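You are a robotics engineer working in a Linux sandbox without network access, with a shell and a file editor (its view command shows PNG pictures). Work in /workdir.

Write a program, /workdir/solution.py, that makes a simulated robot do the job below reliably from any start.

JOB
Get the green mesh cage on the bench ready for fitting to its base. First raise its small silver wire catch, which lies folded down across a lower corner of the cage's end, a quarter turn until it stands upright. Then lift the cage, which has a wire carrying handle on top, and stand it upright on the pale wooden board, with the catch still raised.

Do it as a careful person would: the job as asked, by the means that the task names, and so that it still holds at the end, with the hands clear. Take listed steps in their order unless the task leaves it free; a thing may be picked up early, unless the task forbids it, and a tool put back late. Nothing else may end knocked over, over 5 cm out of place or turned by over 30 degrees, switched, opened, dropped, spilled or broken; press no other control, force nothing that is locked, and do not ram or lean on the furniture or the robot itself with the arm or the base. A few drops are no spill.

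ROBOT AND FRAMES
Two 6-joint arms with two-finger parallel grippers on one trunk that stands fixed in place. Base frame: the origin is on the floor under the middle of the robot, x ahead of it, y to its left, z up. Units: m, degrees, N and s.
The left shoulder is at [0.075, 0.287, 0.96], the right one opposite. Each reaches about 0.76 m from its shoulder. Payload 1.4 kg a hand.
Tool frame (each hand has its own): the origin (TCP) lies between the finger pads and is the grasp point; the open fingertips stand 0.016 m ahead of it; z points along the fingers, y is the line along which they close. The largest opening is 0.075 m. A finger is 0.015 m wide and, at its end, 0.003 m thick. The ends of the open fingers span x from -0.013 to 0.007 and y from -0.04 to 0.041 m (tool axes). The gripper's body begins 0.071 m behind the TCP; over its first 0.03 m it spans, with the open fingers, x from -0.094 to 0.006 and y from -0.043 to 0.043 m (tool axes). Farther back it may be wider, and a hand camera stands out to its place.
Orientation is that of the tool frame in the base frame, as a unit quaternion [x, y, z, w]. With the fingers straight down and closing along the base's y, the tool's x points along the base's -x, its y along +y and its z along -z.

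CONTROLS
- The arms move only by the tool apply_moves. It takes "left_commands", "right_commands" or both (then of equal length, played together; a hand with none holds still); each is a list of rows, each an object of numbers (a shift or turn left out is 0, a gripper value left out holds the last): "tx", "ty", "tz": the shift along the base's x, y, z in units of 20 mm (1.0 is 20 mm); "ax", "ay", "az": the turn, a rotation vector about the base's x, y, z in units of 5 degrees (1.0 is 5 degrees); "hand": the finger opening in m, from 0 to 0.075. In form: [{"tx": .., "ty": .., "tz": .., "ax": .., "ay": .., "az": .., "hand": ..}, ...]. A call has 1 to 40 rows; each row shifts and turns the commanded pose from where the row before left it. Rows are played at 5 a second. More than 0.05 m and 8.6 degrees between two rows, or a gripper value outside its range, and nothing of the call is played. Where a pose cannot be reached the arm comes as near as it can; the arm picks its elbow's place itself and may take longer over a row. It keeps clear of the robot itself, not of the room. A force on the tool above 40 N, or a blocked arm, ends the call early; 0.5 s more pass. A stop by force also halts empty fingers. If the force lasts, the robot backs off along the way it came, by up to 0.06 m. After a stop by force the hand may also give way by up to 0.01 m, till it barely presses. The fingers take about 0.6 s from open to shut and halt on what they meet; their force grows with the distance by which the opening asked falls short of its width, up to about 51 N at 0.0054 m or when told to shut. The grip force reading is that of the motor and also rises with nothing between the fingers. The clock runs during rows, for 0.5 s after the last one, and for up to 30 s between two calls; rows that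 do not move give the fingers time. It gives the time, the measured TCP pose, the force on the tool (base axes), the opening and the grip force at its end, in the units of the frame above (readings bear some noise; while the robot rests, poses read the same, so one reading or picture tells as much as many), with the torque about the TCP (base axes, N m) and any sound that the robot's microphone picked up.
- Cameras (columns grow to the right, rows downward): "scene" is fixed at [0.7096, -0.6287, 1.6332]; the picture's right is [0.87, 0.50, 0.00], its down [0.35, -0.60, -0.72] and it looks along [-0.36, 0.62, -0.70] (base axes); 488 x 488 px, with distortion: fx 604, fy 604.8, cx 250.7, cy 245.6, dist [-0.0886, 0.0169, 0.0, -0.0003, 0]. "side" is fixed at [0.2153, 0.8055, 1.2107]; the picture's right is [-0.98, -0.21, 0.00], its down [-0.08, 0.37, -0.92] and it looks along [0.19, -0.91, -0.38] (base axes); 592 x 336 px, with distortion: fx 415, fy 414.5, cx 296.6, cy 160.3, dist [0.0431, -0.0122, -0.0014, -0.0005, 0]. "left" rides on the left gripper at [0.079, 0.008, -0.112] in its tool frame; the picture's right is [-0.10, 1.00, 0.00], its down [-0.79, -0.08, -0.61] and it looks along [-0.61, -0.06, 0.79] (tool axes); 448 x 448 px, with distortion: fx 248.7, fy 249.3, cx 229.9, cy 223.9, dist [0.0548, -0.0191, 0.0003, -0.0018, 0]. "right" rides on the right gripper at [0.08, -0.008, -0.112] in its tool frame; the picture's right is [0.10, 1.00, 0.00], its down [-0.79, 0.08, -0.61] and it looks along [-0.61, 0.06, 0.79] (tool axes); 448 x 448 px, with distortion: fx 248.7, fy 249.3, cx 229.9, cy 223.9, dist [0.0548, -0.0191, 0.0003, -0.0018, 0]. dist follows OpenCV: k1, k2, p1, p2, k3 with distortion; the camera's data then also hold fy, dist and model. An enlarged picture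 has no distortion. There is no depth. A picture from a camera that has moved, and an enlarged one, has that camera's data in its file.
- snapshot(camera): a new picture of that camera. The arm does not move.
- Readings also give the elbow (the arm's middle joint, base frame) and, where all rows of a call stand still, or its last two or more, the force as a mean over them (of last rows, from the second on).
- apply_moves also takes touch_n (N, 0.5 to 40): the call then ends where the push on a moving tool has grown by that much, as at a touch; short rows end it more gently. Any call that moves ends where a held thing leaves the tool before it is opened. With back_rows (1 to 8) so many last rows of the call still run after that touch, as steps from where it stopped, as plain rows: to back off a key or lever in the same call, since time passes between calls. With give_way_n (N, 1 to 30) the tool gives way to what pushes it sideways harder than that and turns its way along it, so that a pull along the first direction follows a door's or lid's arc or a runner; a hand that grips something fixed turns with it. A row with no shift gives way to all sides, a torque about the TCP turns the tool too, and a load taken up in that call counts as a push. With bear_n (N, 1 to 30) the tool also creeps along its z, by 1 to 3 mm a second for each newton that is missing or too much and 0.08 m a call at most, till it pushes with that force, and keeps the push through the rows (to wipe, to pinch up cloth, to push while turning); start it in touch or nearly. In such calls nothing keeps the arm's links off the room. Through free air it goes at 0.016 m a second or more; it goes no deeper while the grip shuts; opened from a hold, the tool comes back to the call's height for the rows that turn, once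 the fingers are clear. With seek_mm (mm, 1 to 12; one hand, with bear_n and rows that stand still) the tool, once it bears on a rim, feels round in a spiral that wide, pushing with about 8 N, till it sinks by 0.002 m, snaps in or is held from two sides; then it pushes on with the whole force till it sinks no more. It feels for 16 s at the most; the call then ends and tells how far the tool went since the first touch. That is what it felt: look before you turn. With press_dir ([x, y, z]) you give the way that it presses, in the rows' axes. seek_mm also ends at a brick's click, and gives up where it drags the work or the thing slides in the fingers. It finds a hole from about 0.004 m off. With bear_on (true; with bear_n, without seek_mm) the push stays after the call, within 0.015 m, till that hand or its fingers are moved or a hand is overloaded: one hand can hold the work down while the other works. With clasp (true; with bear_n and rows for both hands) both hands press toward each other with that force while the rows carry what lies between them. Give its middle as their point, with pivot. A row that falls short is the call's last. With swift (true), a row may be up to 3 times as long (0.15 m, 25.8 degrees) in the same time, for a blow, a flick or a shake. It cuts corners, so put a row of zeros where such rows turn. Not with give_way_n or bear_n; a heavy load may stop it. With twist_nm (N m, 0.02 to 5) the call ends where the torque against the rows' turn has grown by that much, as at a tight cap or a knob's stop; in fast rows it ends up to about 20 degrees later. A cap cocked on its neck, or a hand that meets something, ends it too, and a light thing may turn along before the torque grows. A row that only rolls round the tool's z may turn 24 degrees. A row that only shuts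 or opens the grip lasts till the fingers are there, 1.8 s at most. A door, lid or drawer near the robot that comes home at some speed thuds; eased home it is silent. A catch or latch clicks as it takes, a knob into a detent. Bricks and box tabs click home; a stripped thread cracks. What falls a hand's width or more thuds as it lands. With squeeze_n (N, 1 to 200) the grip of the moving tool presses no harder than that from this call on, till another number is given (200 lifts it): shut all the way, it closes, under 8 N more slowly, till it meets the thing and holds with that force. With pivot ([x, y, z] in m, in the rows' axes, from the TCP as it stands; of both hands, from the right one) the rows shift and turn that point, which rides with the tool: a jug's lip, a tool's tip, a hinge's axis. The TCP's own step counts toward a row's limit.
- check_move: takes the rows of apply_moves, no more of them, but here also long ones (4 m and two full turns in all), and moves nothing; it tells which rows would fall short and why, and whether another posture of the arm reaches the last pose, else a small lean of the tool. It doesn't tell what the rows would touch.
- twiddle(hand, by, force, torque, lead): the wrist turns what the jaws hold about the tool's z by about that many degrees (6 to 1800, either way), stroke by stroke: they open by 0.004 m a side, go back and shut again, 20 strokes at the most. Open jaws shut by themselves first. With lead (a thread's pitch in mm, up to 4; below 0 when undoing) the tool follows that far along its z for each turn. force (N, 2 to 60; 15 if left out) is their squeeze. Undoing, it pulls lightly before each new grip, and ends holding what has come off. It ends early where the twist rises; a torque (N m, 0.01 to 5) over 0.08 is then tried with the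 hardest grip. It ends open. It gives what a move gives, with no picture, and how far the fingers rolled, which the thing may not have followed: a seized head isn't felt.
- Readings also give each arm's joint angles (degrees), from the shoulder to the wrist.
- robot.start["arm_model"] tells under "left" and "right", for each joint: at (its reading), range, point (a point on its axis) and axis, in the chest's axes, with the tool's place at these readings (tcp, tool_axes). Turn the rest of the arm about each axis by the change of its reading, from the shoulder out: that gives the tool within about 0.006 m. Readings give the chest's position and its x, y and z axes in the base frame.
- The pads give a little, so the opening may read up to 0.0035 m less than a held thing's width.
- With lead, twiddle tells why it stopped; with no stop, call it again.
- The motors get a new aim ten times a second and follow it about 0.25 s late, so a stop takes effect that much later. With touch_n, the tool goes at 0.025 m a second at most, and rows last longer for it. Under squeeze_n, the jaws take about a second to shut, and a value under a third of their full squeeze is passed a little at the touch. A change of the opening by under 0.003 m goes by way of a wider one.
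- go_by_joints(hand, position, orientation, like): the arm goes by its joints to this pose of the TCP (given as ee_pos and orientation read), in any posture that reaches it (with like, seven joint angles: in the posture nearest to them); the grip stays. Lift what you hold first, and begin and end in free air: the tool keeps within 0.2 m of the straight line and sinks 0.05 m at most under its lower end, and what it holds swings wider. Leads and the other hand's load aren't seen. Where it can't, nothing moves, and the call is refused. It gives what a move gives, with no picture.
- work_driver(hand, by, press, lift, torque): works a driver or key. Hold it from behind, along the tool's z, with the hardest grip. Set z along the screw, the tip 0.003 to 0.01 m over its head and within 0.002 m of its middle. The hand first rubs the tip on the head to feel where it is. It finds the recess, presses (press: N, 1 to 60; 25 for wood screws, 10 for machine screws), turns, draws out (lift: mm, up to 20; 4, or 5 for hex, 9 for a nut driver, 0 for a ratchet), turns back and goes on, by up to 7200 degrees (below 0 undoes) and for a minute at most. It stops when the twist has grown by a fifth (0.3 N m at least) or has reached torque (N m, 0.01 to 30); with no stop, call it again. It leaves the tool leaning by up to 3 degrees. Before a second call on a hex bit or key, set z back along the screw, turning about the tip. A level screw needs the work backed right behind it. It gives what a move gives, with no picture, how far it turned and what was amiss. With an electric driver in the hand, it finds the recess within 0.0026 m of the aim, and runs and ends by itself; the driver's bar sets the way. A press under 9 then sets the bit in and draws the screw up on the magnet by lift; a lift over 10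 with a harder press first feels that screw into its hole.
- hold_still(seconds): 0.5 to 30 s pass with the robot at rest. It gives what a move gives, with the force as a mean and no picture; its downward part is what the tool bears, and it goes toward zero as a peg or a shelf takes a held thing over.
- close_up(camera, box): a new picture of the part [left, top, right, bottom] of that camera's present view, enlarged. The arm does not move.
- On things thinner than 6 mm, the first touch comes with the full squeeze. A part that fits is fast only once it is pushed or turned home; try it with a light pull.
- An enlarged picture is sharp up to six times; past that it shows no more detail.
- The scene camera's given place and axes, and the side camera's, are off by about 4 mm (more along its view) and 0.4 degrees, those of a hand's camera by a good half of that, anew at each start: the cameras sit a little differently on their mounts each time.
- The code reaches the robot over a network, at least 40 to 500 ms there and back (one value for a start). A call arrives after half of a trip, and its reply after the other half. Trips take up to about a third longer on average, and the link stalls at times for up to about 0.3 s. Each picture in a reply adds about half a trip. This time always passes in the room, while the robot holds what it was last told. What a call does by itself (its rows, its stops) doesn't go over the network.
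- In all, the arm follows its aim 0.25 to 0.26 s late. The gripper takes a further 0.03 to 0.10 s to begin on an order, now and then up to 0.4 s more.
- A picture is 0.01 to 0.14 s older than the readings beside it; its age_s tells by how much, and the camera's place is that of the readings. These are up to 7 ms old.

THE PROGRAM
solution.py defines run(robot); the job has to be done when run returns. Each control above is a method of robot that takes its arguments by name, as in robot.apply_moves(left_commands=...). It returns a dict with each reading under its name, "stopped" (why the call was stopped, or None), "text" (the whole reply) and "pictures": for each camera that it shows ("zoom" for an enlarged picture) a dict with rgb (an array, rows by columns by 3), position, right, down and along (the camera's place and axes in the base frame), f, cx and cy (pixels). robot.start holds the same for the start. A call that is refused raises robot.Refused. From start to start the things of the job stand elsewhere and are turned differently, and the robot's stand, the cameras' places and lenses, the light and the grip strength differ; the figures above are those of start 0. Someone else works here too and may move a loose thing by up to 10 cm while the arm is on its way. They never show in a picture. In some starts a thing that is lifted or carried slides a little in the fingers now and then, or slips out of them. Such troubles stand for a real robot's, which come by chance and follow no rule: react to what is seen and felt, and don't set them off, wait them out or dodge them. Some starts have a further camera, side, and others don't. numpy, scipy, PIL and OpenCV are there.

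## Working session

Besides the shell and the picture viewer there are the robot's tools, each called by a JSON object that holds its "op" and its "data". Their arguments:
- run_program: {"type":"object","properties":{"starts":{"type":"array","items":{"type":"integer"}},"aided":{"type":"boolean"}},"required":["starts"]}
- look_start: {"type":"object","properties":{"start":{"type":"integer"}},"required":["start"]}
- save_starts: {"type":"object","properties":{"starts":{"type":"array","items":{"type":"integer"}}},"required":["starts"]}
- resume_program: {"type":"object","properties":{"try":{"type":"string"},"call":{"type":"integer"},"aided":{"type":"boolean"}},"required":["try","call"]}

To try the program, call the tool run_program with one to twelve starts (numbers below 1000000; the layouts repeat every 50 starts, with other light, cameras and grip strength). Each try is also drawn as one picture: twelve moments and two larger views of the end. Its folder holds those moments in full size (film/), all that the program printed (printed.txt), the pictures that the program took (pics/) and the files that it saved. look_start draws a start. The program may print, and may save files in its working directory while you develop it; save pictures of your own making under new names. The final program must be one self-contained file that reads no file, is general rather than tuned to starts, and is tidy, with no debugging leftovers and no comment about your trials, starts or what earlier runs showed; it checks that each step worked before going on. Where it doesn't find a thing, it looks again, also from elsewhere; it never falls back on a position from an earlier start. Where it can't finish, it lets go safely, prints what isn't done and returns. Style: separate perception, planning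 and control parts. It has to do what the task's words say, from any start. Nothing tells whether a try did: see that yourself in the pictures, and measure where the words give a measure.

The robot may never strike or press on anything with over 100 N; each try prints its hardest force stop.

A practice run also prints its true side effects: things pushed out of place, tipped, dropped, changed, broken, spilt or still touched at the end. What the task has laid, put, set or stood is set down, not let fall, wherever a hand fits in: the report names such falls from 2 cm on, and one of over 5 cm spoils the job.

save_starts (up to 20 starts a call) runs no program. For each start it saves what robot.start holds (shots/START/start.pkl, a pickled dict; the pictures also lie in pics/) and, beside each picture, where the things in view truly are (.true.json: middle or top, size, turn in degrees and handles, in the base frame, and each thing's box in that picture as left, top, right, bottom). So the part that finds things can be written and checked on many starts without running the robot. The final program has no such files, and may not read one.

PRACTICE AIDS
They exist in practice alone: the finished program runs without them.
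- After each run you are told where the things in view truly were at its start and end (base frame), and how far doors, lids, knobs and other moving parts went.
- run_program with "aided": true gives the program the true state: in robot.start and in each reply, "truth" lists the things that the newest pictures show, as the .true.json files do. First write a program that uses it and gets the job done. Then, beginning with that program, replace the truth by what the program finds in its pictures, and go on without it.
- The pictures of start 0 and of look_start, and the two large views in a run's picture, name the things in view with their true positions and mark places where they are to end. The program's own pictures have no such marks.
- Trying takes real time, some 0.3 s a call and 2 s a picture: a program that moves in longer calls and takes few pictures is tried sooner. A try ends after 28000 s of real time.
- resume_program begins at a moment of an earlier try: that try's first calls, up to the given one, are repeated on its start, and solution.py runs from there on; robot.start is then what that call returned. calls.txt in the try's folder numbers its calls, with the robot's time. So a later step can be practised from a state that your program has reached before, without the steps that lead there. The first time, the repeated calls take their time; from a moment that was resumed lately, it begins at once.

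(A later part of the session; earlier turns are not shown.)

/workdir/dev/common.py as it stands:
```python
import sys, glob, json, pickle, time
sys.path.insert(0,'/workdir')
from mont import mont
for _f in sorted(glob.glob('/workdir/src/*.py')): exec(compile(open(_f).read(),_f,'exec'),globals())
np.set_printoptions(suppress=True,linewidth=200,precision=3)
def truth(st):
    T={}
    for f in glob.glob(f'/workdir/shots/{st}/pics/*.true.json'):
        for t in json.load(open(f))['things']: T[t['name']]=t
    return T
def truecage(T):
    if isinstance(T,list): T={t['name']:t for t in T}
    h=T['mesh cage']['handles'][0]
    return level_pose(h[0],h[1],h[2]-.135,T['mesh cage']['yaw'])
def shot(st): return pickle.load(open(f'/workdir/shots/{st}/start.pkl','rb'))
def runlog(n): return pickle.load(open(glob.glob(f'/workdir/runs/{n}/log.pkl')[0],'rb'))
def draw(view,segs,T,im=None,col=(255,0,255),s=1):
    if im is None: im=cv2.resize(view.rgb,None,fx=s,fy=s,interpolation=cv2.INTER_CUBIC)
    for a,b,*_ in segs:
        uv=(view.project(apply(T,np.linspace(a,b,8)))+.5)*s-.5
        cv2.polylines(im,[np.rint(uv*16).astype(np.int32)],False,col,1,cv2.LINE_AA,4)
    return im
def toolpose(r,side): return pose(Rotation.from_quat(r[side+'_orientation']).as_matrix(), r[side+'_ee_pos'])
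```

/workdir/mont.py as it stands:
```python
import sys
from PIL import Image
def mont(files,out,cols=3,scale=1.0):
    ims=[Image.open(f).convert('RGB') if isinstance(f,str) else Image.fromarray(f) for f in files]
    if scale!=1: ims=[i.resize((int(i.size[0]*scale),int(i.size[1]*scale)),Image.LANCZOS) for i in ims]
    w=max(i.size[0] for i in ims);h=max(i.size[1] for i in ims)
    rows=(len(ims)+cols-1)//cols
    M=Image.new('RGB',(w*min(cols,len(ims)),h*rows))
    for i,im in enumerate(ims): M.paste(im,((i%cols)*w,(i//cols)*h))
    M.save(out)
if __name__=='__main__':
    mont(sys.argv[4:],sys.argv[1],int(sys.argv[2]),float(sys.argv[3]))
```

```bash
cd /workdir && head -26 runs/009_start0/printed.txt; python3 - <<'EOF'
import sys; sys.path.insert(0,'/workdir/dev')
from common import *
L=runlog('009_start0'); P=[r for n,k,r in L if n=='snapshot']
ims=[cv2.resize((255*(P[i]['pictures']['right']['rgb'][110:320,110:350]/255.)**.7).astype(np.uint8),None,fx=2,fy=2,interpolation=cv2.INTER_CUBIC) for i in (4,5,6,11,12,13) if i<len(P)]
mont(ims,'pics/a.png',3)
EOF
```

```text
t 3.4 err [2.6 0.6 2.8] [ 0.1 -0.6 -0.2] F [-0.3, -2.4, 2.9] None []
   tip [  51.8 -166.3   15.8] [ 0.23 -0.02]
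0 want [  42.  -143.4   23.5] 25 t 7.3 err [-0.4 -1.8  0.8] [-0.3  0.1  0. ] F [-1.4, -1.0, 1.1] None []
   tip [  43.8 -144.5   24.7] [ 0.26 -0.02]
0 want [  42.  -133.4   23.5] 27 t 9.3 err [-0.9 -0.8  1.2] [-0.2 -0.2 -0. ] F [-2.6, -1.3, 0.9] None []
   tip [  41.3 -133.1   25.3] [ 0.27 -0.03]
0 want [  42.  -128.4   23.5] 28 t 11.0 err [-2.3 -0.8  0.1] [-0.3  0.2  0.3] F [-4.0, 0.4, 1.6] None []
   tip [  40.5 -131.3   22.7] [ 0.2  -0.03]
0 want [  42.  -128.4   23.5] 28 t 13.6 err [-2.5  0.7  0.7] [-0.3  0.2  0.2] F [-3.3, -1.1, 0.2] None []
   tip [  40.2 -129.1   24.1] [ 0.25 -0.1 ]
t 16.1 err [-2.3  0.6  0.8] [-0.3  0.2  0.2] F [-3.1, -1.8, -0.4] None []
      catch 0.0 flap 0.2 [[0.541, -0.086, 0.935]] -77.0 0 0.0013 31.3 []
t 17.4 err [ 2.4 -0.3 -0.1] [-0.8 -0.3  0.3] F [2.5, 2.0, -0.1] None []
      catch 8.4 flap 0.0 [[0.542, -0.086, 0.935]] -77.0 0 0.0013 31.6 []
t 18.6 err [ 1.4 -0.4  0.9] [-0.9  0.1 -0.1] F [0.6, 0.7, 3.6] None []
      catch 20.1 flap 0.0 [[0.542, -0.086, 0.935]] -77.0 0 0.0013 31.3 []
t 19.8 err [ 0.4 -0.5  1. ] [-0.7  0.2 -0.2] F [-0.7, 1.0, 3.4] None []
      catch 31.3 flap -0.0 [[0.542, -0.086, 0.935]] -78.0 0 0.0013 31.3 []
t 21.0 err [-0.4 -0.3  0.5] [-0.6  0.  -0.2] F [-0.1, 1.3, 4.5] None []
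      catch 42.2 flap -0.0 [[0.543, -0.085, 0.935]] -78.0 0 0.0013 30.9 []
t 22.5 err [-1.1 -0.3  0.4] [-0.4  0.3  0.1] F [-2.8, 0.7, 2.3] None []
      catch 42.2 flap -0.0 [[0.543, -0.085, 0.935]] -78.0 0 0.0203 0.0 []
t 24.1 err [-0.6  0.7 -2.3] [-0.2  1.1 -0. ] F [3.0, 1.6, -2.9] None []
      catch 42.2 flap -0.0 [[0.543, -0.085, 0.935]] -78.0 0 0.0203 0.2 []
t 26.4 err [-0.3 -1.1  0. ] [ 0.5  0.1 -0.4] F [-0.6, -2.9, 0.6] None []
   tip [  60.9 -169.8   43. ] [0.27 0.06]
```

View /workdir/pics/a.png

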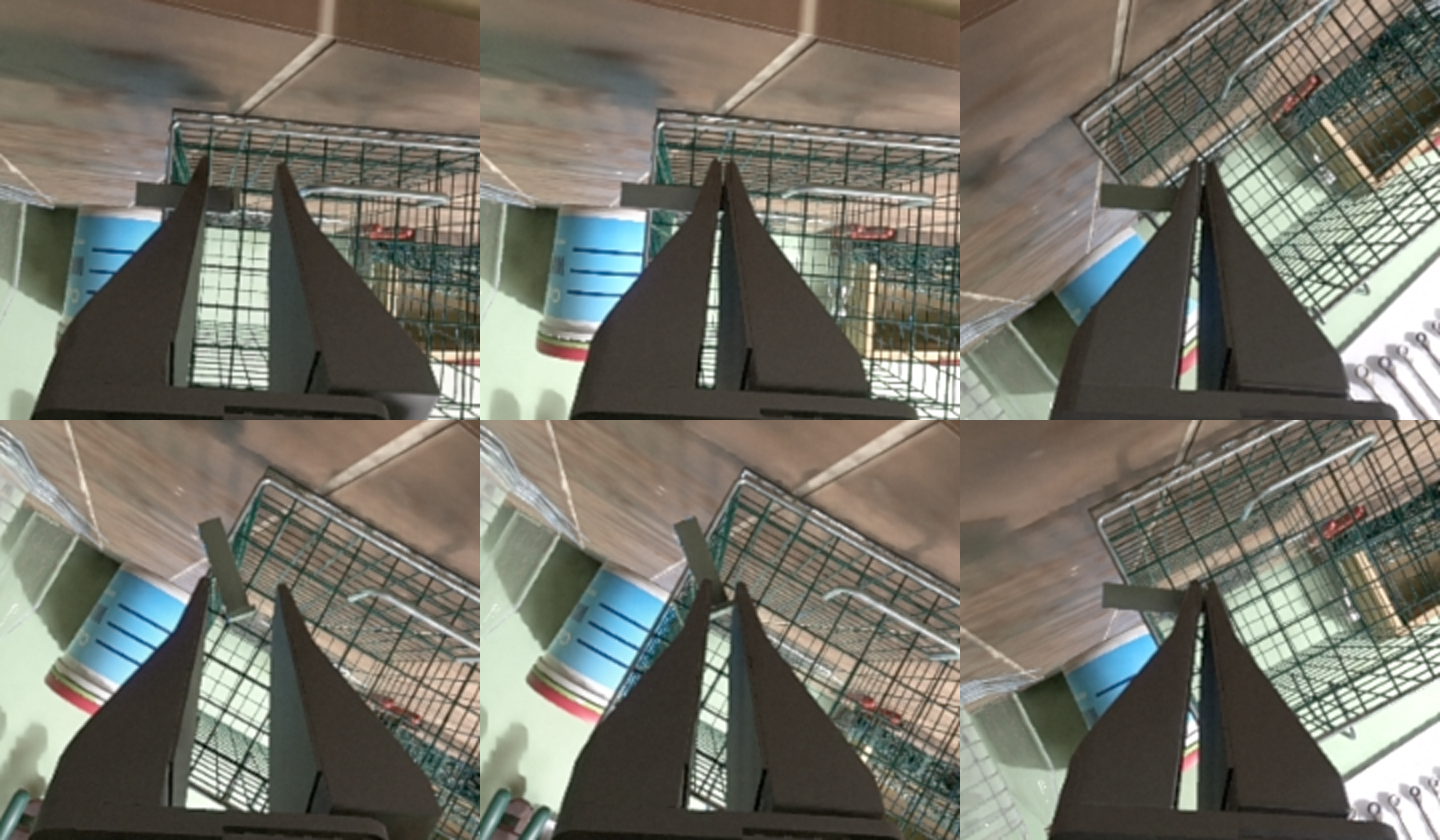

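```bash
cd /workdir; ls; ls src dev runs; wc -l src/*.py dev/*.py
```

```text
dev
mont.py
pics
rect.py
runs
shots
solution.py
src
start0
dev:
common.py
exp1.py
fit0.py
fits.pkl
he0.py
logwrap.py
ov0.py
run1.py
t_c.py
t_f.py
t_h2.py
t_hand.py
t_model.py
t_model2.py
t_spot.py

runs:
002_start1
002_start4
003_start10
003_start16
003_start4
003_start7
004_start0
005_start7
006_start0
007_start0
008_start0
009_start0

src:
00_head.py
10_things.py
20_perception.py
30_arm.py
   85 src/00_head.py
   66 src/10_things.py
  284 src/20_perception.py
   62 src/30_arm.py
   23 dev/common.py
   26 dev/exp1.py
   68 dev/fit0.py
   14 dev/he0.py
   16 dev/logwrap.py
   14 dev/ov0.py
   35 dev/run1.py
    4 dev/t_c.py
    9 dev/t_f.py
   17 dev/t_h2.py
   14 dev/t_hand.py
   16 dev/t_model.py
   18 dev/t_model2.py
    6 dev/t_spot.py
  777 total
```

```bash
cd /workdir; cat src/00_head.py src/10_things.py src/20_perception.py
```

```text
"""Raise the catch of the mesh cage, then stand the cage on the wooden board."""
import functools
import itertools

import cv2
import numpy as np
from scipy import ndimage
from scipy.optimize import least_squares
from scipy.spatial.transform import Rotation

# ======================================================================================
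# Geometry: poses are 4 x 4 matrices; lengths in metres, angles in degrees
# ======================================================================================

X, Y, Z = np.eye(3)


def unit(v):
    v = np.asarray(v, float)
    return v / (np.linalg.norm(v, axis=-1, keepdims=True) + 1e-12)


def turn(rotvec):
    return Rotation.from_rotvec(np.asarray(rotvec, float), degrees=True).as_matrix()


def rotvec_of(matrix):
    return Rotation.from_matrix(matrix).as_rotvec(degrees=True)


def pose(rotation=np.eye(3), position=(0.0, 0.0, 0.0)):
    out = np.eye(4)
    out[:3, :3], out[:3, 3] = rotation, position
    return out


def level_pose(x, y, z, yaw):
    return pose(turn(Z * yaw), (x, y, z))


def inverse(p):
    return pose(p[:3, :3].T, -p[:3, :3].T @ p[:3, 3])


def apply(p, points):
    return np.asarray(points) @ p[:3, :3].T + p[:3, 3]


def shifted(p, by):
    return pose(p[:3, :3], p[:3, 3] + by)


def yaw_of(p):
    return np.degrees(np.arctan2(p[1, 0] - p[0, 1], p[0, 0] + p[1, 1]))


def tilt_of(p):
    return np.degrees(np.arccos(np.clip(p[2, 2], -1, 1)))


def wrap(angle, period=360.0):
    return (angle + period / 2) % period - period / 2


def gap(a, b):
    """The shift and the turn that lead from pose a to pose b."""
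    return b[:3, 3] - a[:3, 3], rotvec_of(b[:3, :3] @ a[:3, :3].T)


def distance(a, b):
    shift, rotvec = gap(a, b)
    return np.linalg.norm(shift), np.linalg.norm(rotvec)


def blend(a, b, share):
    shift, rotvec = gap(a, b)
    return pose(turn(rotvec * share) @ a[:3, :3], a[:3, 3] + shift * share)


def between(a, b, step, step_turn):
    """Evenly spaced poses after a, up to and with b."""
    length, angle = distance(a, b)
    count = max(1, int(np.ceil(max(length / step, angle / step_turn))))
    return [blend(a, b, (i + 1) / count) for i in range(count)]


# ======================================================================================
# The things. Cage frame: origin in the middle of its floor, y from the flap to the back, z up.
# Board frame: origin in the middle of its top, y along its length.
# ======================================================================================

BENCH_Z = 0.8
WORK_AREA = ((0.15, 0.85), (-0.55, 0.60))
BOARD_HALF = np.array([0.07, 0.12])
BOARD_THICKNESS = 0.015

PITCH = 0.0127
CAGE_HALF = np.array([5 * PITCH, 9 * PITCH])
CAGE_FLOOR, CAGE_ROOF = 0.0006, 0.1022
FLAP_Y = -0.1173
HANDLE = np.array([0.0, 0.0, 0.1346])
CATCH_PIVOT = np.array([0.069, -0.1218, 0.030])
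CATCH_LENGTH = 0.027
CATCH_HALF_WIDTH = 0.004
TAB_LENGTH = 0.0132


class Wires:
    """Points along straight wires, each with its wire's direction and the way to its neighbour."""

    def __init__(self, segments, spacing):
        rows = []
        for a, b, neighbour in np.array(segments, float):
            count = max(1, round(np.linalg.norm(b - a) / spacing))
            rows += [(a + (i + 0.5) / count * (b - a), unit(b - a), neighbour) for i in range(count)]
        self.points, self.directions, self.neighbours = np.array(rows).transpose(1, 0, 2)


def mesh_segments(axis):
    """The green wires that run along one axis of the cage."""
    (w, l), low, high = CAGE_HALF, CAGE_FLOOR, CAGE_ROOF
    xs, ys, zs = np.linspace(-w, w, 11), np.linspace(-l, l, 19)[1:], np.linspace(low, high, 9)[1:-1]
    walls, ends, lids = (-w, w), (FLAP_Y, l), (low, high)
    if axis == 0:
        return ([((-w, y, z), (w, y, z), PITCH * Y) for y in ys for z in lids]
                + [((-w, y, z), (w, y, z), PITCH * Z) for y in ends for z in zs])
    if axis == 1:
        return ([((x, -l, z), (x, l, z), PITCH * X) for x in xs for z in lids]
                + [((x, -l, z), (x, l, z), PITCH * Z) for x in walls for z in zs])
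    return ([((x, y, low), (x, y, high), PITCH * Y) for x in walls for y in ys]
            + [((x, y, low), (x, y, high), PITCH * X) for x in xs[1:-1] for y in ends])


def chain(*corners):
    return [(a, b, np.zeros(3)) for a, b in zip(corners[:-1], corners[1:])]


def silver_segments():
    """The flap's frame, its pull and the carrying handle."""
    w, y, roof, top = CAGE_HALF[0], FLAP_Y, CAGE_ROOF, HANDLE[2]
    return (chain((-w, y, 0.005), (w, y, 0.005), (w, y, roof), (-w, y, roof), (-w, y, 0.005))
            + chain((-0.02, y, 0.0254), (-0.02, -0.139, 0.0254), (0.02, -0.139, 0.0254), (0.02, y, 0.0254))
            + chain((0, -0.04, roof), (0, -0.04, 0.127), (0, -0.032, top),
                    (0, 0.032, top), (0, 0.04, 0.127), (0, 0.04, roof)))


MESH_BY_AXIS = [Wires(mesh_segments(axis), 1.7 * PITCH) for axis in range(3)]
MESH = Wires(sum((mesh_segments(axis) for axis in range(3)), []), PITCH / 2)
SPARSE_MESH = Wires(sum((mesh_segments(axis) for axis in range(3)), []), PITCH)
SILVER = Wires(silver_segments(), 0.004)


# ======================================================================================
# Perception
# ======================================================================================

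BINS = 16


def direction_bins(along):
    return np.rint(np.arctan2(along[:, 1], along[:, 0]) * BINS / np.pi).astype(int) % BINS


def ridge_maps(image, across, along):
    """For each of BINS line directions, how much each pixel looks like a bright line (-1 to 1)."""
    reach = int(np.ceil(2.5 * along))
    u, v = np.meshgrid(*2 * [np.arange(-reach, reach + 1.0)])
    maps = []
    for angle in np.arange(BINS) * np.pi / BINS:
        a = (u * np.cos(angle) + v * np.sin(angle)) / along
        b = (v * np.cos(angle) - u * np.sin(angle)) / across
        bell = np.exp(-0.5 * (a * a + b * b))
        kernel = (1 - b * b) * bell
        kernel = (kernel - bell * kernel.sum() / bell.sum()) / bell.sum()
        maps.append(cv2.filter2D(image, -1, kernel.astype(np.float32)))
    maps = np.array(maps)
    level = np.sqrt(cv2.GaussianBlur((maps * maps).mean(0), (0, 0), 3 * along))
    maps /= np.abs(maps) + level + 0.015
    maps[:, [0, -1]] = 0
    maps[:, :, [0, -1]] = 0
    return maps


class View:
    """One picture with its camera."""

    def __init__(self, picture):
        self.rgb = np.asarray(picture["rgb"])
        self.height, self.width = self.rgb.shape[:2]
        axes = np.column_stack([picture[key] for key in ("right", "down", "along")])
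        self.camera = pose(Rotation.from_matrix(axes).as_matrix(), picture["position"])
        self.focal = np.array([picture["f"], picture.get("fy", picture["f"])], float)
        self.centre = np.array([picture["cx"], picture["cy"]], float)
        self.distortion = np.array(picture.get("dist", np.zeros(5)), float)
        self.log = np.log(self.rgb.astype(np.float32) + 12)

    def green(self):
        return ridge_maps(GW * self.log[..., 1] - (1 + GW) * self.log[..., 0], GS, 2.5)

    def silver(self):
        return ridge_maps(1.5 * self.log[..., 2] - 0.5 * self.log[..., 0], 1.8, 3.5)

    def pixels(self, local):
        """The pixels of points given in the camera's frame."""
        depth = np.maximum(local[..., 2], 0.01)
        x, y = np.clip(local[..., 0] / depth, -1.5, 1.5), np.clip(local[..., 1] / depth, -1.5, 1.5)
        if self.distortion.any():
            k1, k2, p1, p2, k3 = self.distortion
            r2 = np.minimum(x * x + y * y, 2.0)
            radial = 1 + r2 * (k1 + r2 * (k2 + r2 * k3))
            x, y = (x * radial + 2 * p1 * x * y + p2 * (r2 + 2 * x * x),
                    y * radial + 2 * p2 * x * y + p1 * (r2 + 2 * y * y))
        return np.stack([x, y], -1) * self.focal + self.centre

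    def project(self, points):
        return self.pixels(apply(inverse(self.camera), points))

    def rays(self, pixels):
        """Unit rays through the pixels, in base axes."""
        matrix = np.array([[self.focal[0], 0, self.centre[0]], [0, self.focal[1], self.centre[1]], Z])
        flat = cv2.undistortPoints(np.asarray(pixels, float).reshape(-1, 1, 2), matrix, self.distortion)
        return unit(np.column_stack([flat[:, 0], np.ones(len(flat))])) @ self.camera[:3, :3].T

    def inside(self, pixels, border=2):
        return ((pixels >= border) & (pixels < [self.width - border, self.height - border])).all(-1)

    def trace(self, wires, thing):
        """The wires' points in the camera's frame, their pixels, normals, direction bins and weights.

        Wires that are seen end-on, or crowded against their neighbours, count for less."""
        relative = inverse(self.camera) @ thing
        local = apply(relative, wires.points)
        pixels = self.pixels(local)
        along, across = ((self.pixels(local + 0.01 * way @ relative[:3, :3].T) - pixels) / 0.01
                         for way in (PITCH * wires.directions, wires.neighbours))
        normals = unit(np.column_stack([-along[:, 1], along[:, 0]]))
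        room = np.where(wires.neighbours.any(1), np.abs((across * normals).sum(1)), np.inf)
        weights = np.minimum(np.linalg.norm(along, axis=1), 25) * np.clip((room - 1.5) / 5, 0.01, 1)
        return local, pixels, normals, direction_bins(along), weights * (local[:, 2] > 0.02) + 1e-9

    def sample(self, maps, bins, pixels):
        """Interpolated map values; pixels has the shape (rows, len(bins), 2)."""
        u = np.clip(pixels[..., 0], 0, self.width - 1)
        v = np.clip(pixels[..., 1], 0, self.height - 1) + bins * self.height
        return cv2.remap(maps.reshape(-1, self.width), u.astype(np.float32), v.astype(np.float32),
                         cv2.INTER_LINEAR)

    def match(self, maps, wires, thing, shifts=np.zeros((1, 3))):
        """The mean line response along the wires for each shift of the thing in its own axes."""
        local, pixels, _, bins, weights = self.trace(wires, thing)
        weights = weights / max(weights[self.inside(pixels)].sum(), 0.25 * weights.sum())
        moves = (shifts @ (self.camera[:3, :3].T @ thing[:3, :3]).T).astype(np.float32)
        local = local.astype(np.float32)
        return np.concatenate([
            self.sample(maps, bins, self.pixels(local + moves[i:i + 64, None])) @ weights
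            for i in range(0, len(moves), 64)])

    def pixel_jacobian(self, local, pixels, normals, about):
        """Pixel motion along the normals per unit turn about a point and per unit shift."""
        slope = np.column_stack([((self.pixels(local + 1e-5 * axis) - pixels) * normals).sum(1)
                                 for axis in np.eye(3)]) / 1e-5
        return np.column_stack([np.cross(local - about, slope), slope])

    def nudged(self, thing, step, about):
        """The thing after a small turn (radians) about a point and a shift, in camera axes."""
        rotation = Rotation.from_rotvec(step[:3]).as_matrix()
        move = pose(rotation, about - rotation @ about + step[3:])
        return self.camera @ move @ inverse(self.camera) @ thing


def cage_score(view, cage, shifts=np.zeros((1, 3))):
    return (view.match(view.green, SPARSE_MESH, cage, shifts)
            + SW * view.match(view.silver, SILVER, cage, shifts))


def polish_cage(view, cage, rounds, wires=MESH):
    """Climb to the pose at which the model's wires lie on the picture's lines."""
    for _ in range(rounds):
        traced = view.trace(wires, cage)
        seen = view.inside(traced[1])
        if seen.sum() < 100:
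            break
        local, pixels, normals, bins, weights = (column[seen] for column in traced)
        before, on, after = view.sample(view.green, bins,
                                        pixels + np.array([-0.7, 0, 0.7])[:, None, None] * normals)
        about = local.mean(0)
        jacobian = view.pixel_jacobian(local, pixels, normals, about)
        sharpness = max(np.average(2 * on - before - after, weights=weights) / 0.49, 0.06)
        weighted = jacobian.T * weights
        step = np.linalg.lstsq(weighted @ jacobian, weighted @ (after - before) / 1.4)[0] / sharpness
        size = np.sqrt(np.average((jacobian @ step) ** 2, weights=weights))
        cage = view.nudged(cage, step * min(1.0, 0.7 / max(size, 1e-9)), about)
        if size < 0.01:
            break
    return cage


def settle_cells(view, cage, reach=3):
    """The mesh repeats itself: try whole-cell shifts and the half turn, and keep the best."""
    cells = np.arange(-reach, reach + 1)
    shifts = PITCH * np.array([s for s in itertools.product(cells, cells, cells)
                               if np.count_nonzero(s) < 2 or np.abs(s).max() < 2])
    for _ in range(4):
        options = [cage, cage @ pose(turn(Z * 180))]
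        scores = np.array([cage_score(view, option, shifts) for option in options])
        way, best = np.unravel_index(scores.argmax(), scores.shape)
        if way == 0 and not shifts[best].any():
            break
        cage = polish_cage(view, options[way] @ pose(position=shifts[best]), 8, SPARSE_MESH)
    return cage


def cage_outline(view, cage, margin=0.0):
    (w, l), top = CAGE_HALF + margin, CAGE_ROOF + margin
    return view.project(apply(cage, list(itertools.product((-w, w), (-l, l), (-margin, top)))))


def line_up(view, pixels, axes, ticks):
    """How sharply the lines along axes[0] stack up when that axis is turned about the other two."""
    rays = view.rays(pixels)
    along = view.project(view.camera[:3, 3] + rays + 1e-3 * axes[0]) - view.project(view.camera[:3, 3] + rays)
    response = view.green[direction_bins(along), pixels[:, 1], pixels[:, 0]]
    keep = np.nonzero((response > 0.4) & (np.abs(rays @ axes[0]) < 0.95))[0]
    if len(keep) < 50:
        return np.zeros((len(ticks), len(ticks)))
    keep = np.random.default_rng(0).permutation(keep)[:3000]
    a, b, c = (rays[keep] @ axes.T).T.astype(np.float32)
    middle = np.arctan2(c.mean(), b.mean())
    count = int(2 * np.pi * view.focal[0])
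    cos, sin = np.cos(ticks).astype(np.float32), np.sin(ticks).astype(np.float32)
    sharpness = []
    for i in range(len(ticks)):
        a1, c1 = a * cos[i] - c * sin[i], c * cos[i] + a * sin[i]
        around = np.arctan2(c1, b * cos[:, None] - a1 * sin[:, None])
        cell = ((around - middle + np.pi) % (2 * np.pi) * view.focal[0]).astype(int) % count
        cell -= cell.min()
        width = cell.max() + 1
        stack = np.bincount((cell + width * np.arange(len(ticks))[:, None]).ravel(),
                            minlength=width * len(ticks)).reshape(-1, width).astype(np.float32)
        fine, coarse = (cv2.GaussianBlur(stack, (15, 1), sigma) for sigma in (0.7, 2.5))
        sharpness.append(((fine - coarse) ** 2 / (coarse + 2)).sum(1))
    return np.array(sharpness)


def align_axes(view, cage, doubt):
    """Turn the cage about the camera until its axes agree with the directions of the seen wires."""
    region = np.zeros((view.height, view.width), np.uint8)
    cv2.fillConvexPoly(region, cv2.convexHull(cage_outline(view, cage, 0.01).astype(np.int32)), 1)
    pixels = np.argwhere(region & (view.green.max(0) > 0.4))[:, ::-1]
    if len(pixels) < 200:
        return cage
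    ticks = np.arange(-doubt, doubt + 0.1, 0.33)
    x, y, z = (line_up(view, pixels, np.roll(cage[:3, :3].T, -axis, 0), np.radians(ticks))
               for axis in range(3))
    total = ndimage.gaussian_filter(x[None] + y.T[:, None] + z[:, :, None], 0.7)
    rotation = turn(cage[:3, :3] @ ticks[list(np.unravel_index(total.argmax(), total.shape))])
    eye = view.camera[:3, 3]
    return pose(rotation, eye - rotation @ eye) @ cage


def shift_candidates(view, cage, doubt, count):
    """The best places of the cage within doubt of the given one, its turn being known."""
    step = np.clip(1.3 * np.linalg.norm(cage[:3, 3] - view.camera[:3, 3]) / view.focal[0], 8e-4, 2e-3)
    ticks = np.arange(-doubt, doubt + step / 2, step)
    total = 0
    for axis, wires in enumerate(MESH_BY_AXIS):
        grid = np.meshgrid(*[[0.0] if i == axis else ticks for i in range(3)], indexing="ij")
        scores = view.match(view.green, wires, cage, np.stack(grid, -1).reshape(-1, 3))
        total = total + len(wires.points) * scores.reshape(grid[0].shape)
    peaks = np.argwhere(total == ndimage.maximum_filter(total, 5))
    peaks = peaks[np.argsort(-total[tuple(peaks.T)])[:count]]
    return [cage @ pose(position=ticks[peak]) for peak in peaks]


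def best_cage(view, candidates):
    polished = [polish_cage(view, cage, 10, SPARSE_MESH) for cage in candidates]
    polished.sort(key=lambda cage: -cage_score(view, cage)[0])
    settled = [settle_cells(view, cage) for cage in polished[:2]]
    return polish_cage(view, max(settled, key=lambda cage: cage_score(view, cage)[0]), 12)


def cage_evidence(view, cage):
    """The mean responses of the green and of the silver wires that fall inside the picture."""
    return view.match(view.green, SPARSE_MESH, cage)[0], view.match(view.silver, SILVER, cage)[0]


def track_cage(view, guess, doubt=0.006):
    """The cage's pose in this view, given a guess that is off by less than half a cell."""
    polished = [polish_cage(view, cage, 10, SPARSE_MESH) for cage in shift_candidates(view, guess, doubt, 4)]
    return polish_cage(view, max(polished, key=lambda cage: cage_score(view, cage)[0]), 12)


def fit_cage(view, guess, doubt, turn_doubt):
    """The cage's pose in this view, given a guess that may be off by doubt and turn_doubt."""
    if turn_doubt > 1:
        guess = align_axes(view, guess, turn_doubt)
    return best_cage(view, shift_candidates(view, guess, doubt, 8))


def plan_view(view, image, height, cell):
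    """The image as seen from above on the level plane at that height, over the work area."""
    xs, ys = (np.arange(low, high, cell) for low, high in WORK_AREA)
    x, y = np.meshgrid(xs, ys)
    pixels = view.project(np.dstack([x, y, np.full_like(x, height)])).astype(np.float32)
    return cv2.remap(image, pixels[..., 0], pixels[..., 1], cv2.INTER_LINEAR), xs, ys


def spot_cage(view, floor, count=6):
    """Likely level poses of a cage standing anywhere at that height, by the grid of its roof."""
    cell = 0.002
    lines = np.maximum(view.green, 0).max(0)
    lines -= cv2.GaussianBlur(lines, (0, 0), 5)
    planes = [plan_view(view, lines, floor + z, cell) for z in (CAGE_ROOF, CAGE_FLOOR)]
    _, xs, ys = planes[0]
    u, v = np.meshgrid(*2 * [np.arange(-66, 67) * cell])
    yaws = np.arange(0, 180, 1.5)
    best, best_yaw = np.full(planes[0][0].shape, -np.inf), np.zeros(planes[0][0].shape)
    both = planes[0][0] + 0.5 * planes[1][0]
    for yaw in yaws:
        c, s = np.cos(np.radians(yaw)), np.sin(np.radians(yaw))
        a, b = u * c + v * s, v * c - u * s
        grid = np.cos(2 * np.pi * a / PITCH) + np.cos(2 * np.pi * b / PITCH)
        grid *= (np.abs(a) < CAGE_HALF[0] + PITCH / 2) & (np.abs(b) < CAGE_HALF[1] + PITCH / 2)
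        score = cv2.filter2D(both, -1, grid.astype(np.float32), borderType=cv2.BORDER_CONSTANT)
        best_yaw[score > best] = yaw
        best = np.maximum(best, score)
    peaks = np.argwhere(best == ndimage.maximum_filter(best, 5))
    peaks = peaks[np.argsort(-best[tuple(peaks.T)])[:150]]
    cages = [level_pose(xs[column], ys[row], floor, best_yaw[row, column] + quarter)
             for row, column in peaks for quarter in (0, 90)]
    return sorted(cages, key=lambda cage: -view.match(view.green, SPARSE_MESH, cage)[0])[:count]

GW, GS, SW = 1.0, 1.0, 0.05
```

```bash
cd /workdir; cat src/30_arm.py dev/common.py dev/logwrap.py dev/exp1.py dev/run1.py
```

```text
class ArmModel:
    """Closed-form kinematics of one arm: swivel, three pitch joints, wrist yaw and roll."""

    def __init__(self, start, side):
        model = start["arm_model"][side]
        joints = [0, 1, 3, 4, 5, 6]
        chest = np.array(start["chest position"], float)
        point = np.array(model["point"])[joints] + chest
        axis = np.array(model["axis"])[joints]
        at = np.array(model["at"])[joints]
        self.limits = np.array(model["range"])[joints]
        self.mirror = np.sign(axis[0, 2])
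        self.base = np.array([point[0, 0], point[0, 1], point[1, 2]])
        self.offset = np.linalg.norm(point[1] - self.base)
        self.upper = np.linalg.norm(point[2] - point[1])
        self.fore = np.linalg.norm(point[3] - point[2])
        outward = unit(point[1] - self.base)
        forearm = point[3] - point[2]
        self.bend = np.degrees(np.arctan2(forearm @ outward, forearm[2])) - at[1] - at[2]
        wrist = point[5] + axis[5] * ((point[4] - point[5]) @ axis[5])
        self.link = np.linalg.norm(wrist - point[3])
        tool = Rotation.from_quat(start[side + "_orientation"]).as_matrix()
        self.wrist_in_tool = tool.T @ (wrist - chest - np.array(model["tcp"]))

    def solve(self, tool):
        """Joint angles and the chain shoulder, elbow, pitch joint, wrist; None if out of reach."""
        wrist = apply(tool, self.wrist_in_tool)
        outward = unit((wrist - self.base) * [1, 1, 0])
        across = np.array([-outward[1], outward[0], 0.0])
        ahead = tool[:3, 2]
        link = unit(ahead - across * (ahead @ across))
        shoulder = self.base + self.offset * outward
        pitch_joint = wrist - self.link * link
        span = pitch_joint - shoulder
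        cosine = (span @ span - self.upper ** 2 - self.fore ** 2) / (2 * self.upper * self.fore)
        if abs(cosine) >= 1:
            return None
        fold = np.arccos(cosine)
        lean = (np.arctan2(span @ outward, span[2])
                - np.arctan2(self.fore * np.sin(fold), self.upper + self.fore * cosine))
        under = outward * link[2] - Z * (link @ outward)
        swivel, lean_deg, fold_deg, pitch, yaw, roll = np.degrees([
            np.arctan2(outward[1], outward[0]), lean, fold,
            np.arctan2(link @ outward, link[2]) % (2 * np.pi), np.arcsin(ahead @ across),
            np.arctan2(-under @ tool[:3, 1], under @ tool[:3, 0])])
        elbow_angle = fold_deg - self.bend
        angles = np.array([self.mirror * swivel, lean_deg, elbow_angle,
                           pitch - lean_deg - elbow_angle, 90 - self.mirror * yaw,
                           self.mirror * roll])
        elbow = shoulder + self.upper * (np.sin(lean) * outward + np.cos(lean) * Z)
        return angles, np.array([shoulder, elbow, pitch_joint, wrist])

    def slack(self, tool):
        """Degrees left to the nearest joint limit or to the stretched arm; below 0 out of reach."""
        solution = self.solve(tool)
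        if solution is None:
            return -90.0
        angles = solution[0]
        return min((angles - self.limits[:, 0]).min(), (self.limits[:, 1] - angles).min(),
                   0.5 * (angles[2] + self.bend - 10))

import sys, glob, json, pickle, time
sys.path.insert(0,'/workdir')
from mont import mont
for _f in sorted(glob.glob('/workdir/src/*.py')): exec(compile(open(_f).read(),_f,'exec'),globals())
np.set_printoptions(suppress=True,linewidth=200,precision=3)
def truth(st):
    T={}
    for f in glob.glob(f'/workdir/shots/{st}/pics/*.true.json'):
        for t in json.load(open(f))['things']: T[t['name']]=t
    return T
def truecage(T):
    if isinstance(T,list): T={t['name']:t for t in T}
    h=T['mesh cage']['handles'][0]
    return level_pose(h[0],h[1],h[2]-.135,T['mesh cage']['yaw'])
def shot(st): return pickle.load(open(f'/workdir/shots/{st}/start.pkl','rb'))
def runlog(n): return pickle.load(open(glob.glob(f'/workdir/runs/{n}/log.pkl')[0],'rb'))
def draw(view,segs,T,im=None,col=(255,0,255),s=1):
    if im is None: im=cv2.resize(view.rgb,None,fx=s,fy=s,interpolation=cv2.INTER_CUBIC)
    for a,b,*_ in segs:
        uv=(view.project(apply(T,np.linspace(a,b,8)))+.5)*s-.5
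        cv2.polylines(im,[np.rint(uv*16).astype(np.int32)],False,col,1,cv2.LINE_AA,4)
    return im
def toolpose(r,side): return pose(Rotation.from_quat(r[side+'_orientation']).as_matrix(), r[side+'_ee_pos'])

# ---- dev only ----
import pickle as _pickle
_inner_run = run
class _Log:
    def __init__(s, robot):
        s._r = robot; s.start = robot.start; s.Refused = robot.Refused; s.log = [('start', {}, robot.start)]
    def __getattr__(s, name):
        f = getattr(s._r, name)
        def g(**k):
            r = f(**k); s.log.append((name, k, {a: b for a, b in dict(r).items()})); return r
        return g
def run(robot):
    L = _Log(robot)
    try: _inner_run(L)
    finally: _pickle.dump(L.log, open('log.pkl', 'wb'))
class Mv:
    def __init__(s, robot, side):
        s.r=robot; s.side=side; s.last=robot.start; s.cmd=s.read(); s.m=ArmModel(robot.start,side)
    def read(s):
        return pose(Rotation.from_quat(s.last[s.side+'_orientation']).as_matrix(), s.last[s.side+'_ee_pos'])
    def go(s, T, hand=None, step=.03, st=8, extra=0, **k):
        P=between(s.cmd,T,step,st); P+=[T]*extra
        while P:
            rows=[]
            for p in P[:40]:
                d,a=gap(s.cmd,p); s.cmd=p
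                rows.append(dict(zip(['tx','ty','tz','ax','ay','az'],map(float,np.r_[d/.02,a/5]))))
                if hand is not None: rows[-1]['hand']=hand
            P=P[40:]
            s.last=s.r.apply_moves(**{s.side+'_commands':rows},**k)
        d,a=gap(s.cmd,s.read())
        print('t',s.last['time_s'],'err',np.round(d*1e3,1),np.round(a,1),'F',s.last[s.side+'_force'],s.last['stopped'],list(s.last['pictures']))
        return s.last
def toolR(phi,psi,rho):
    z=np.array([np.sin(np.radians(psi))*np.cos(np.radians(phi)),np.cos(np.radians(psi))*np.cos(np.radians(phi)),-np.sin(np.radians(phi))])
    x=unit(np.cross(z,Z))
    return turn(z*rho)@np.column_stack([x,np.cross(z,x),z])
def truecage(tr):
    T={t['name']:t for t in tr}
    h=T['mesh cage']['handles'][0]
    return level_pose(h[0],h[1],h[2]-.135,T['mesh cage']['yaw'])
def pinch_pose(theta,lean,phi,back=0.):
    R=turn(Y*lean)@toolR(phi,0,90)
    p=CATCH_PIVOT+turn(Y*theta)@[-.027,0,0]; p[1]=-.1315
    return pose(R,p-R@[-.002,0,.0095]-Y*back)
def run(robot):
    C=truecage(robot.start['truth'])
    m=Mv(robot,'right')
    def tr(r):
        T={t['name']:t for t in r['truth']}
        print('      catch',T.get('green cage catch',{}).get('now'),'flap',T.get('green cage flap',{}).get('now'),T['mesh cage']['handles'],T['mesh cage']['yaw'],T['mesh cage']['tilt'], r['right_opening'],r['right_grip_force'],[l for l in r['text'].split('\n') if not l.startswith(('left','right','chest','time'))])
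    def look(C,first=False):
        r=robot.snapshot(camera='right'); v=View(r['pictures']['right'])
        B=fit_cage(v,C,.03,6) if first else track_cage(v,C)
        if cage_evidence(v,B)[0]<.25: B=fit_cage(v,C,.02,6)
        if distance(B,C)[1]>90: B=B@pose(turn(Z*180))
        print('   tip',np.round(apply(inverse(B)@m.read(),[.001,0,.016])*1e3,1),np.round(cage_evidence(v,B),2))
        assert cage_evidence(v,B)[0]>.15
        return B
    for th,lean,by in [(0,0,42),(42,-25,55)]:
        m.go(C@pinch_pose(th,lean,40,.04),hand=0.02)
        C=look(C,True); off=np.zeros(3)
        for bk in (.015,.005,0,0):
            rel=pinch_pose(th,lean,40,bk); T=C@rel
            print(th,'want',np.round(apply(rel,[.001,0,.016])*1e3,1),round(m.m.slack(T)),end=' ')
            r=m.go(shifted(T,off),step=.005,extra=1)
            off+=.7*gap(m.read(),T)[0]
            C=look(C)
        tr(m.go(m.cmd,hand=0.,squeeze_n=12,extra=2)); robot.snapshot(camera='right')
        g=inverse(C)@m.read()
        for a in np.linspace(0,by,5)[1:]:
            T=C@pose(position=CATCH_PIVOT)@pose(turn(Y*a))@pose(position=-CATCH_PIVOT)@g
            tr(m.go(T,step=.003,st=4))
        robot.snapshot(camera='right')
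        tr(m.go(m.cmd,hand=0.02,extra=2))
        tr(m.go(shifted(m.cmd,-C[:3,1]*.04),step=.01))
```

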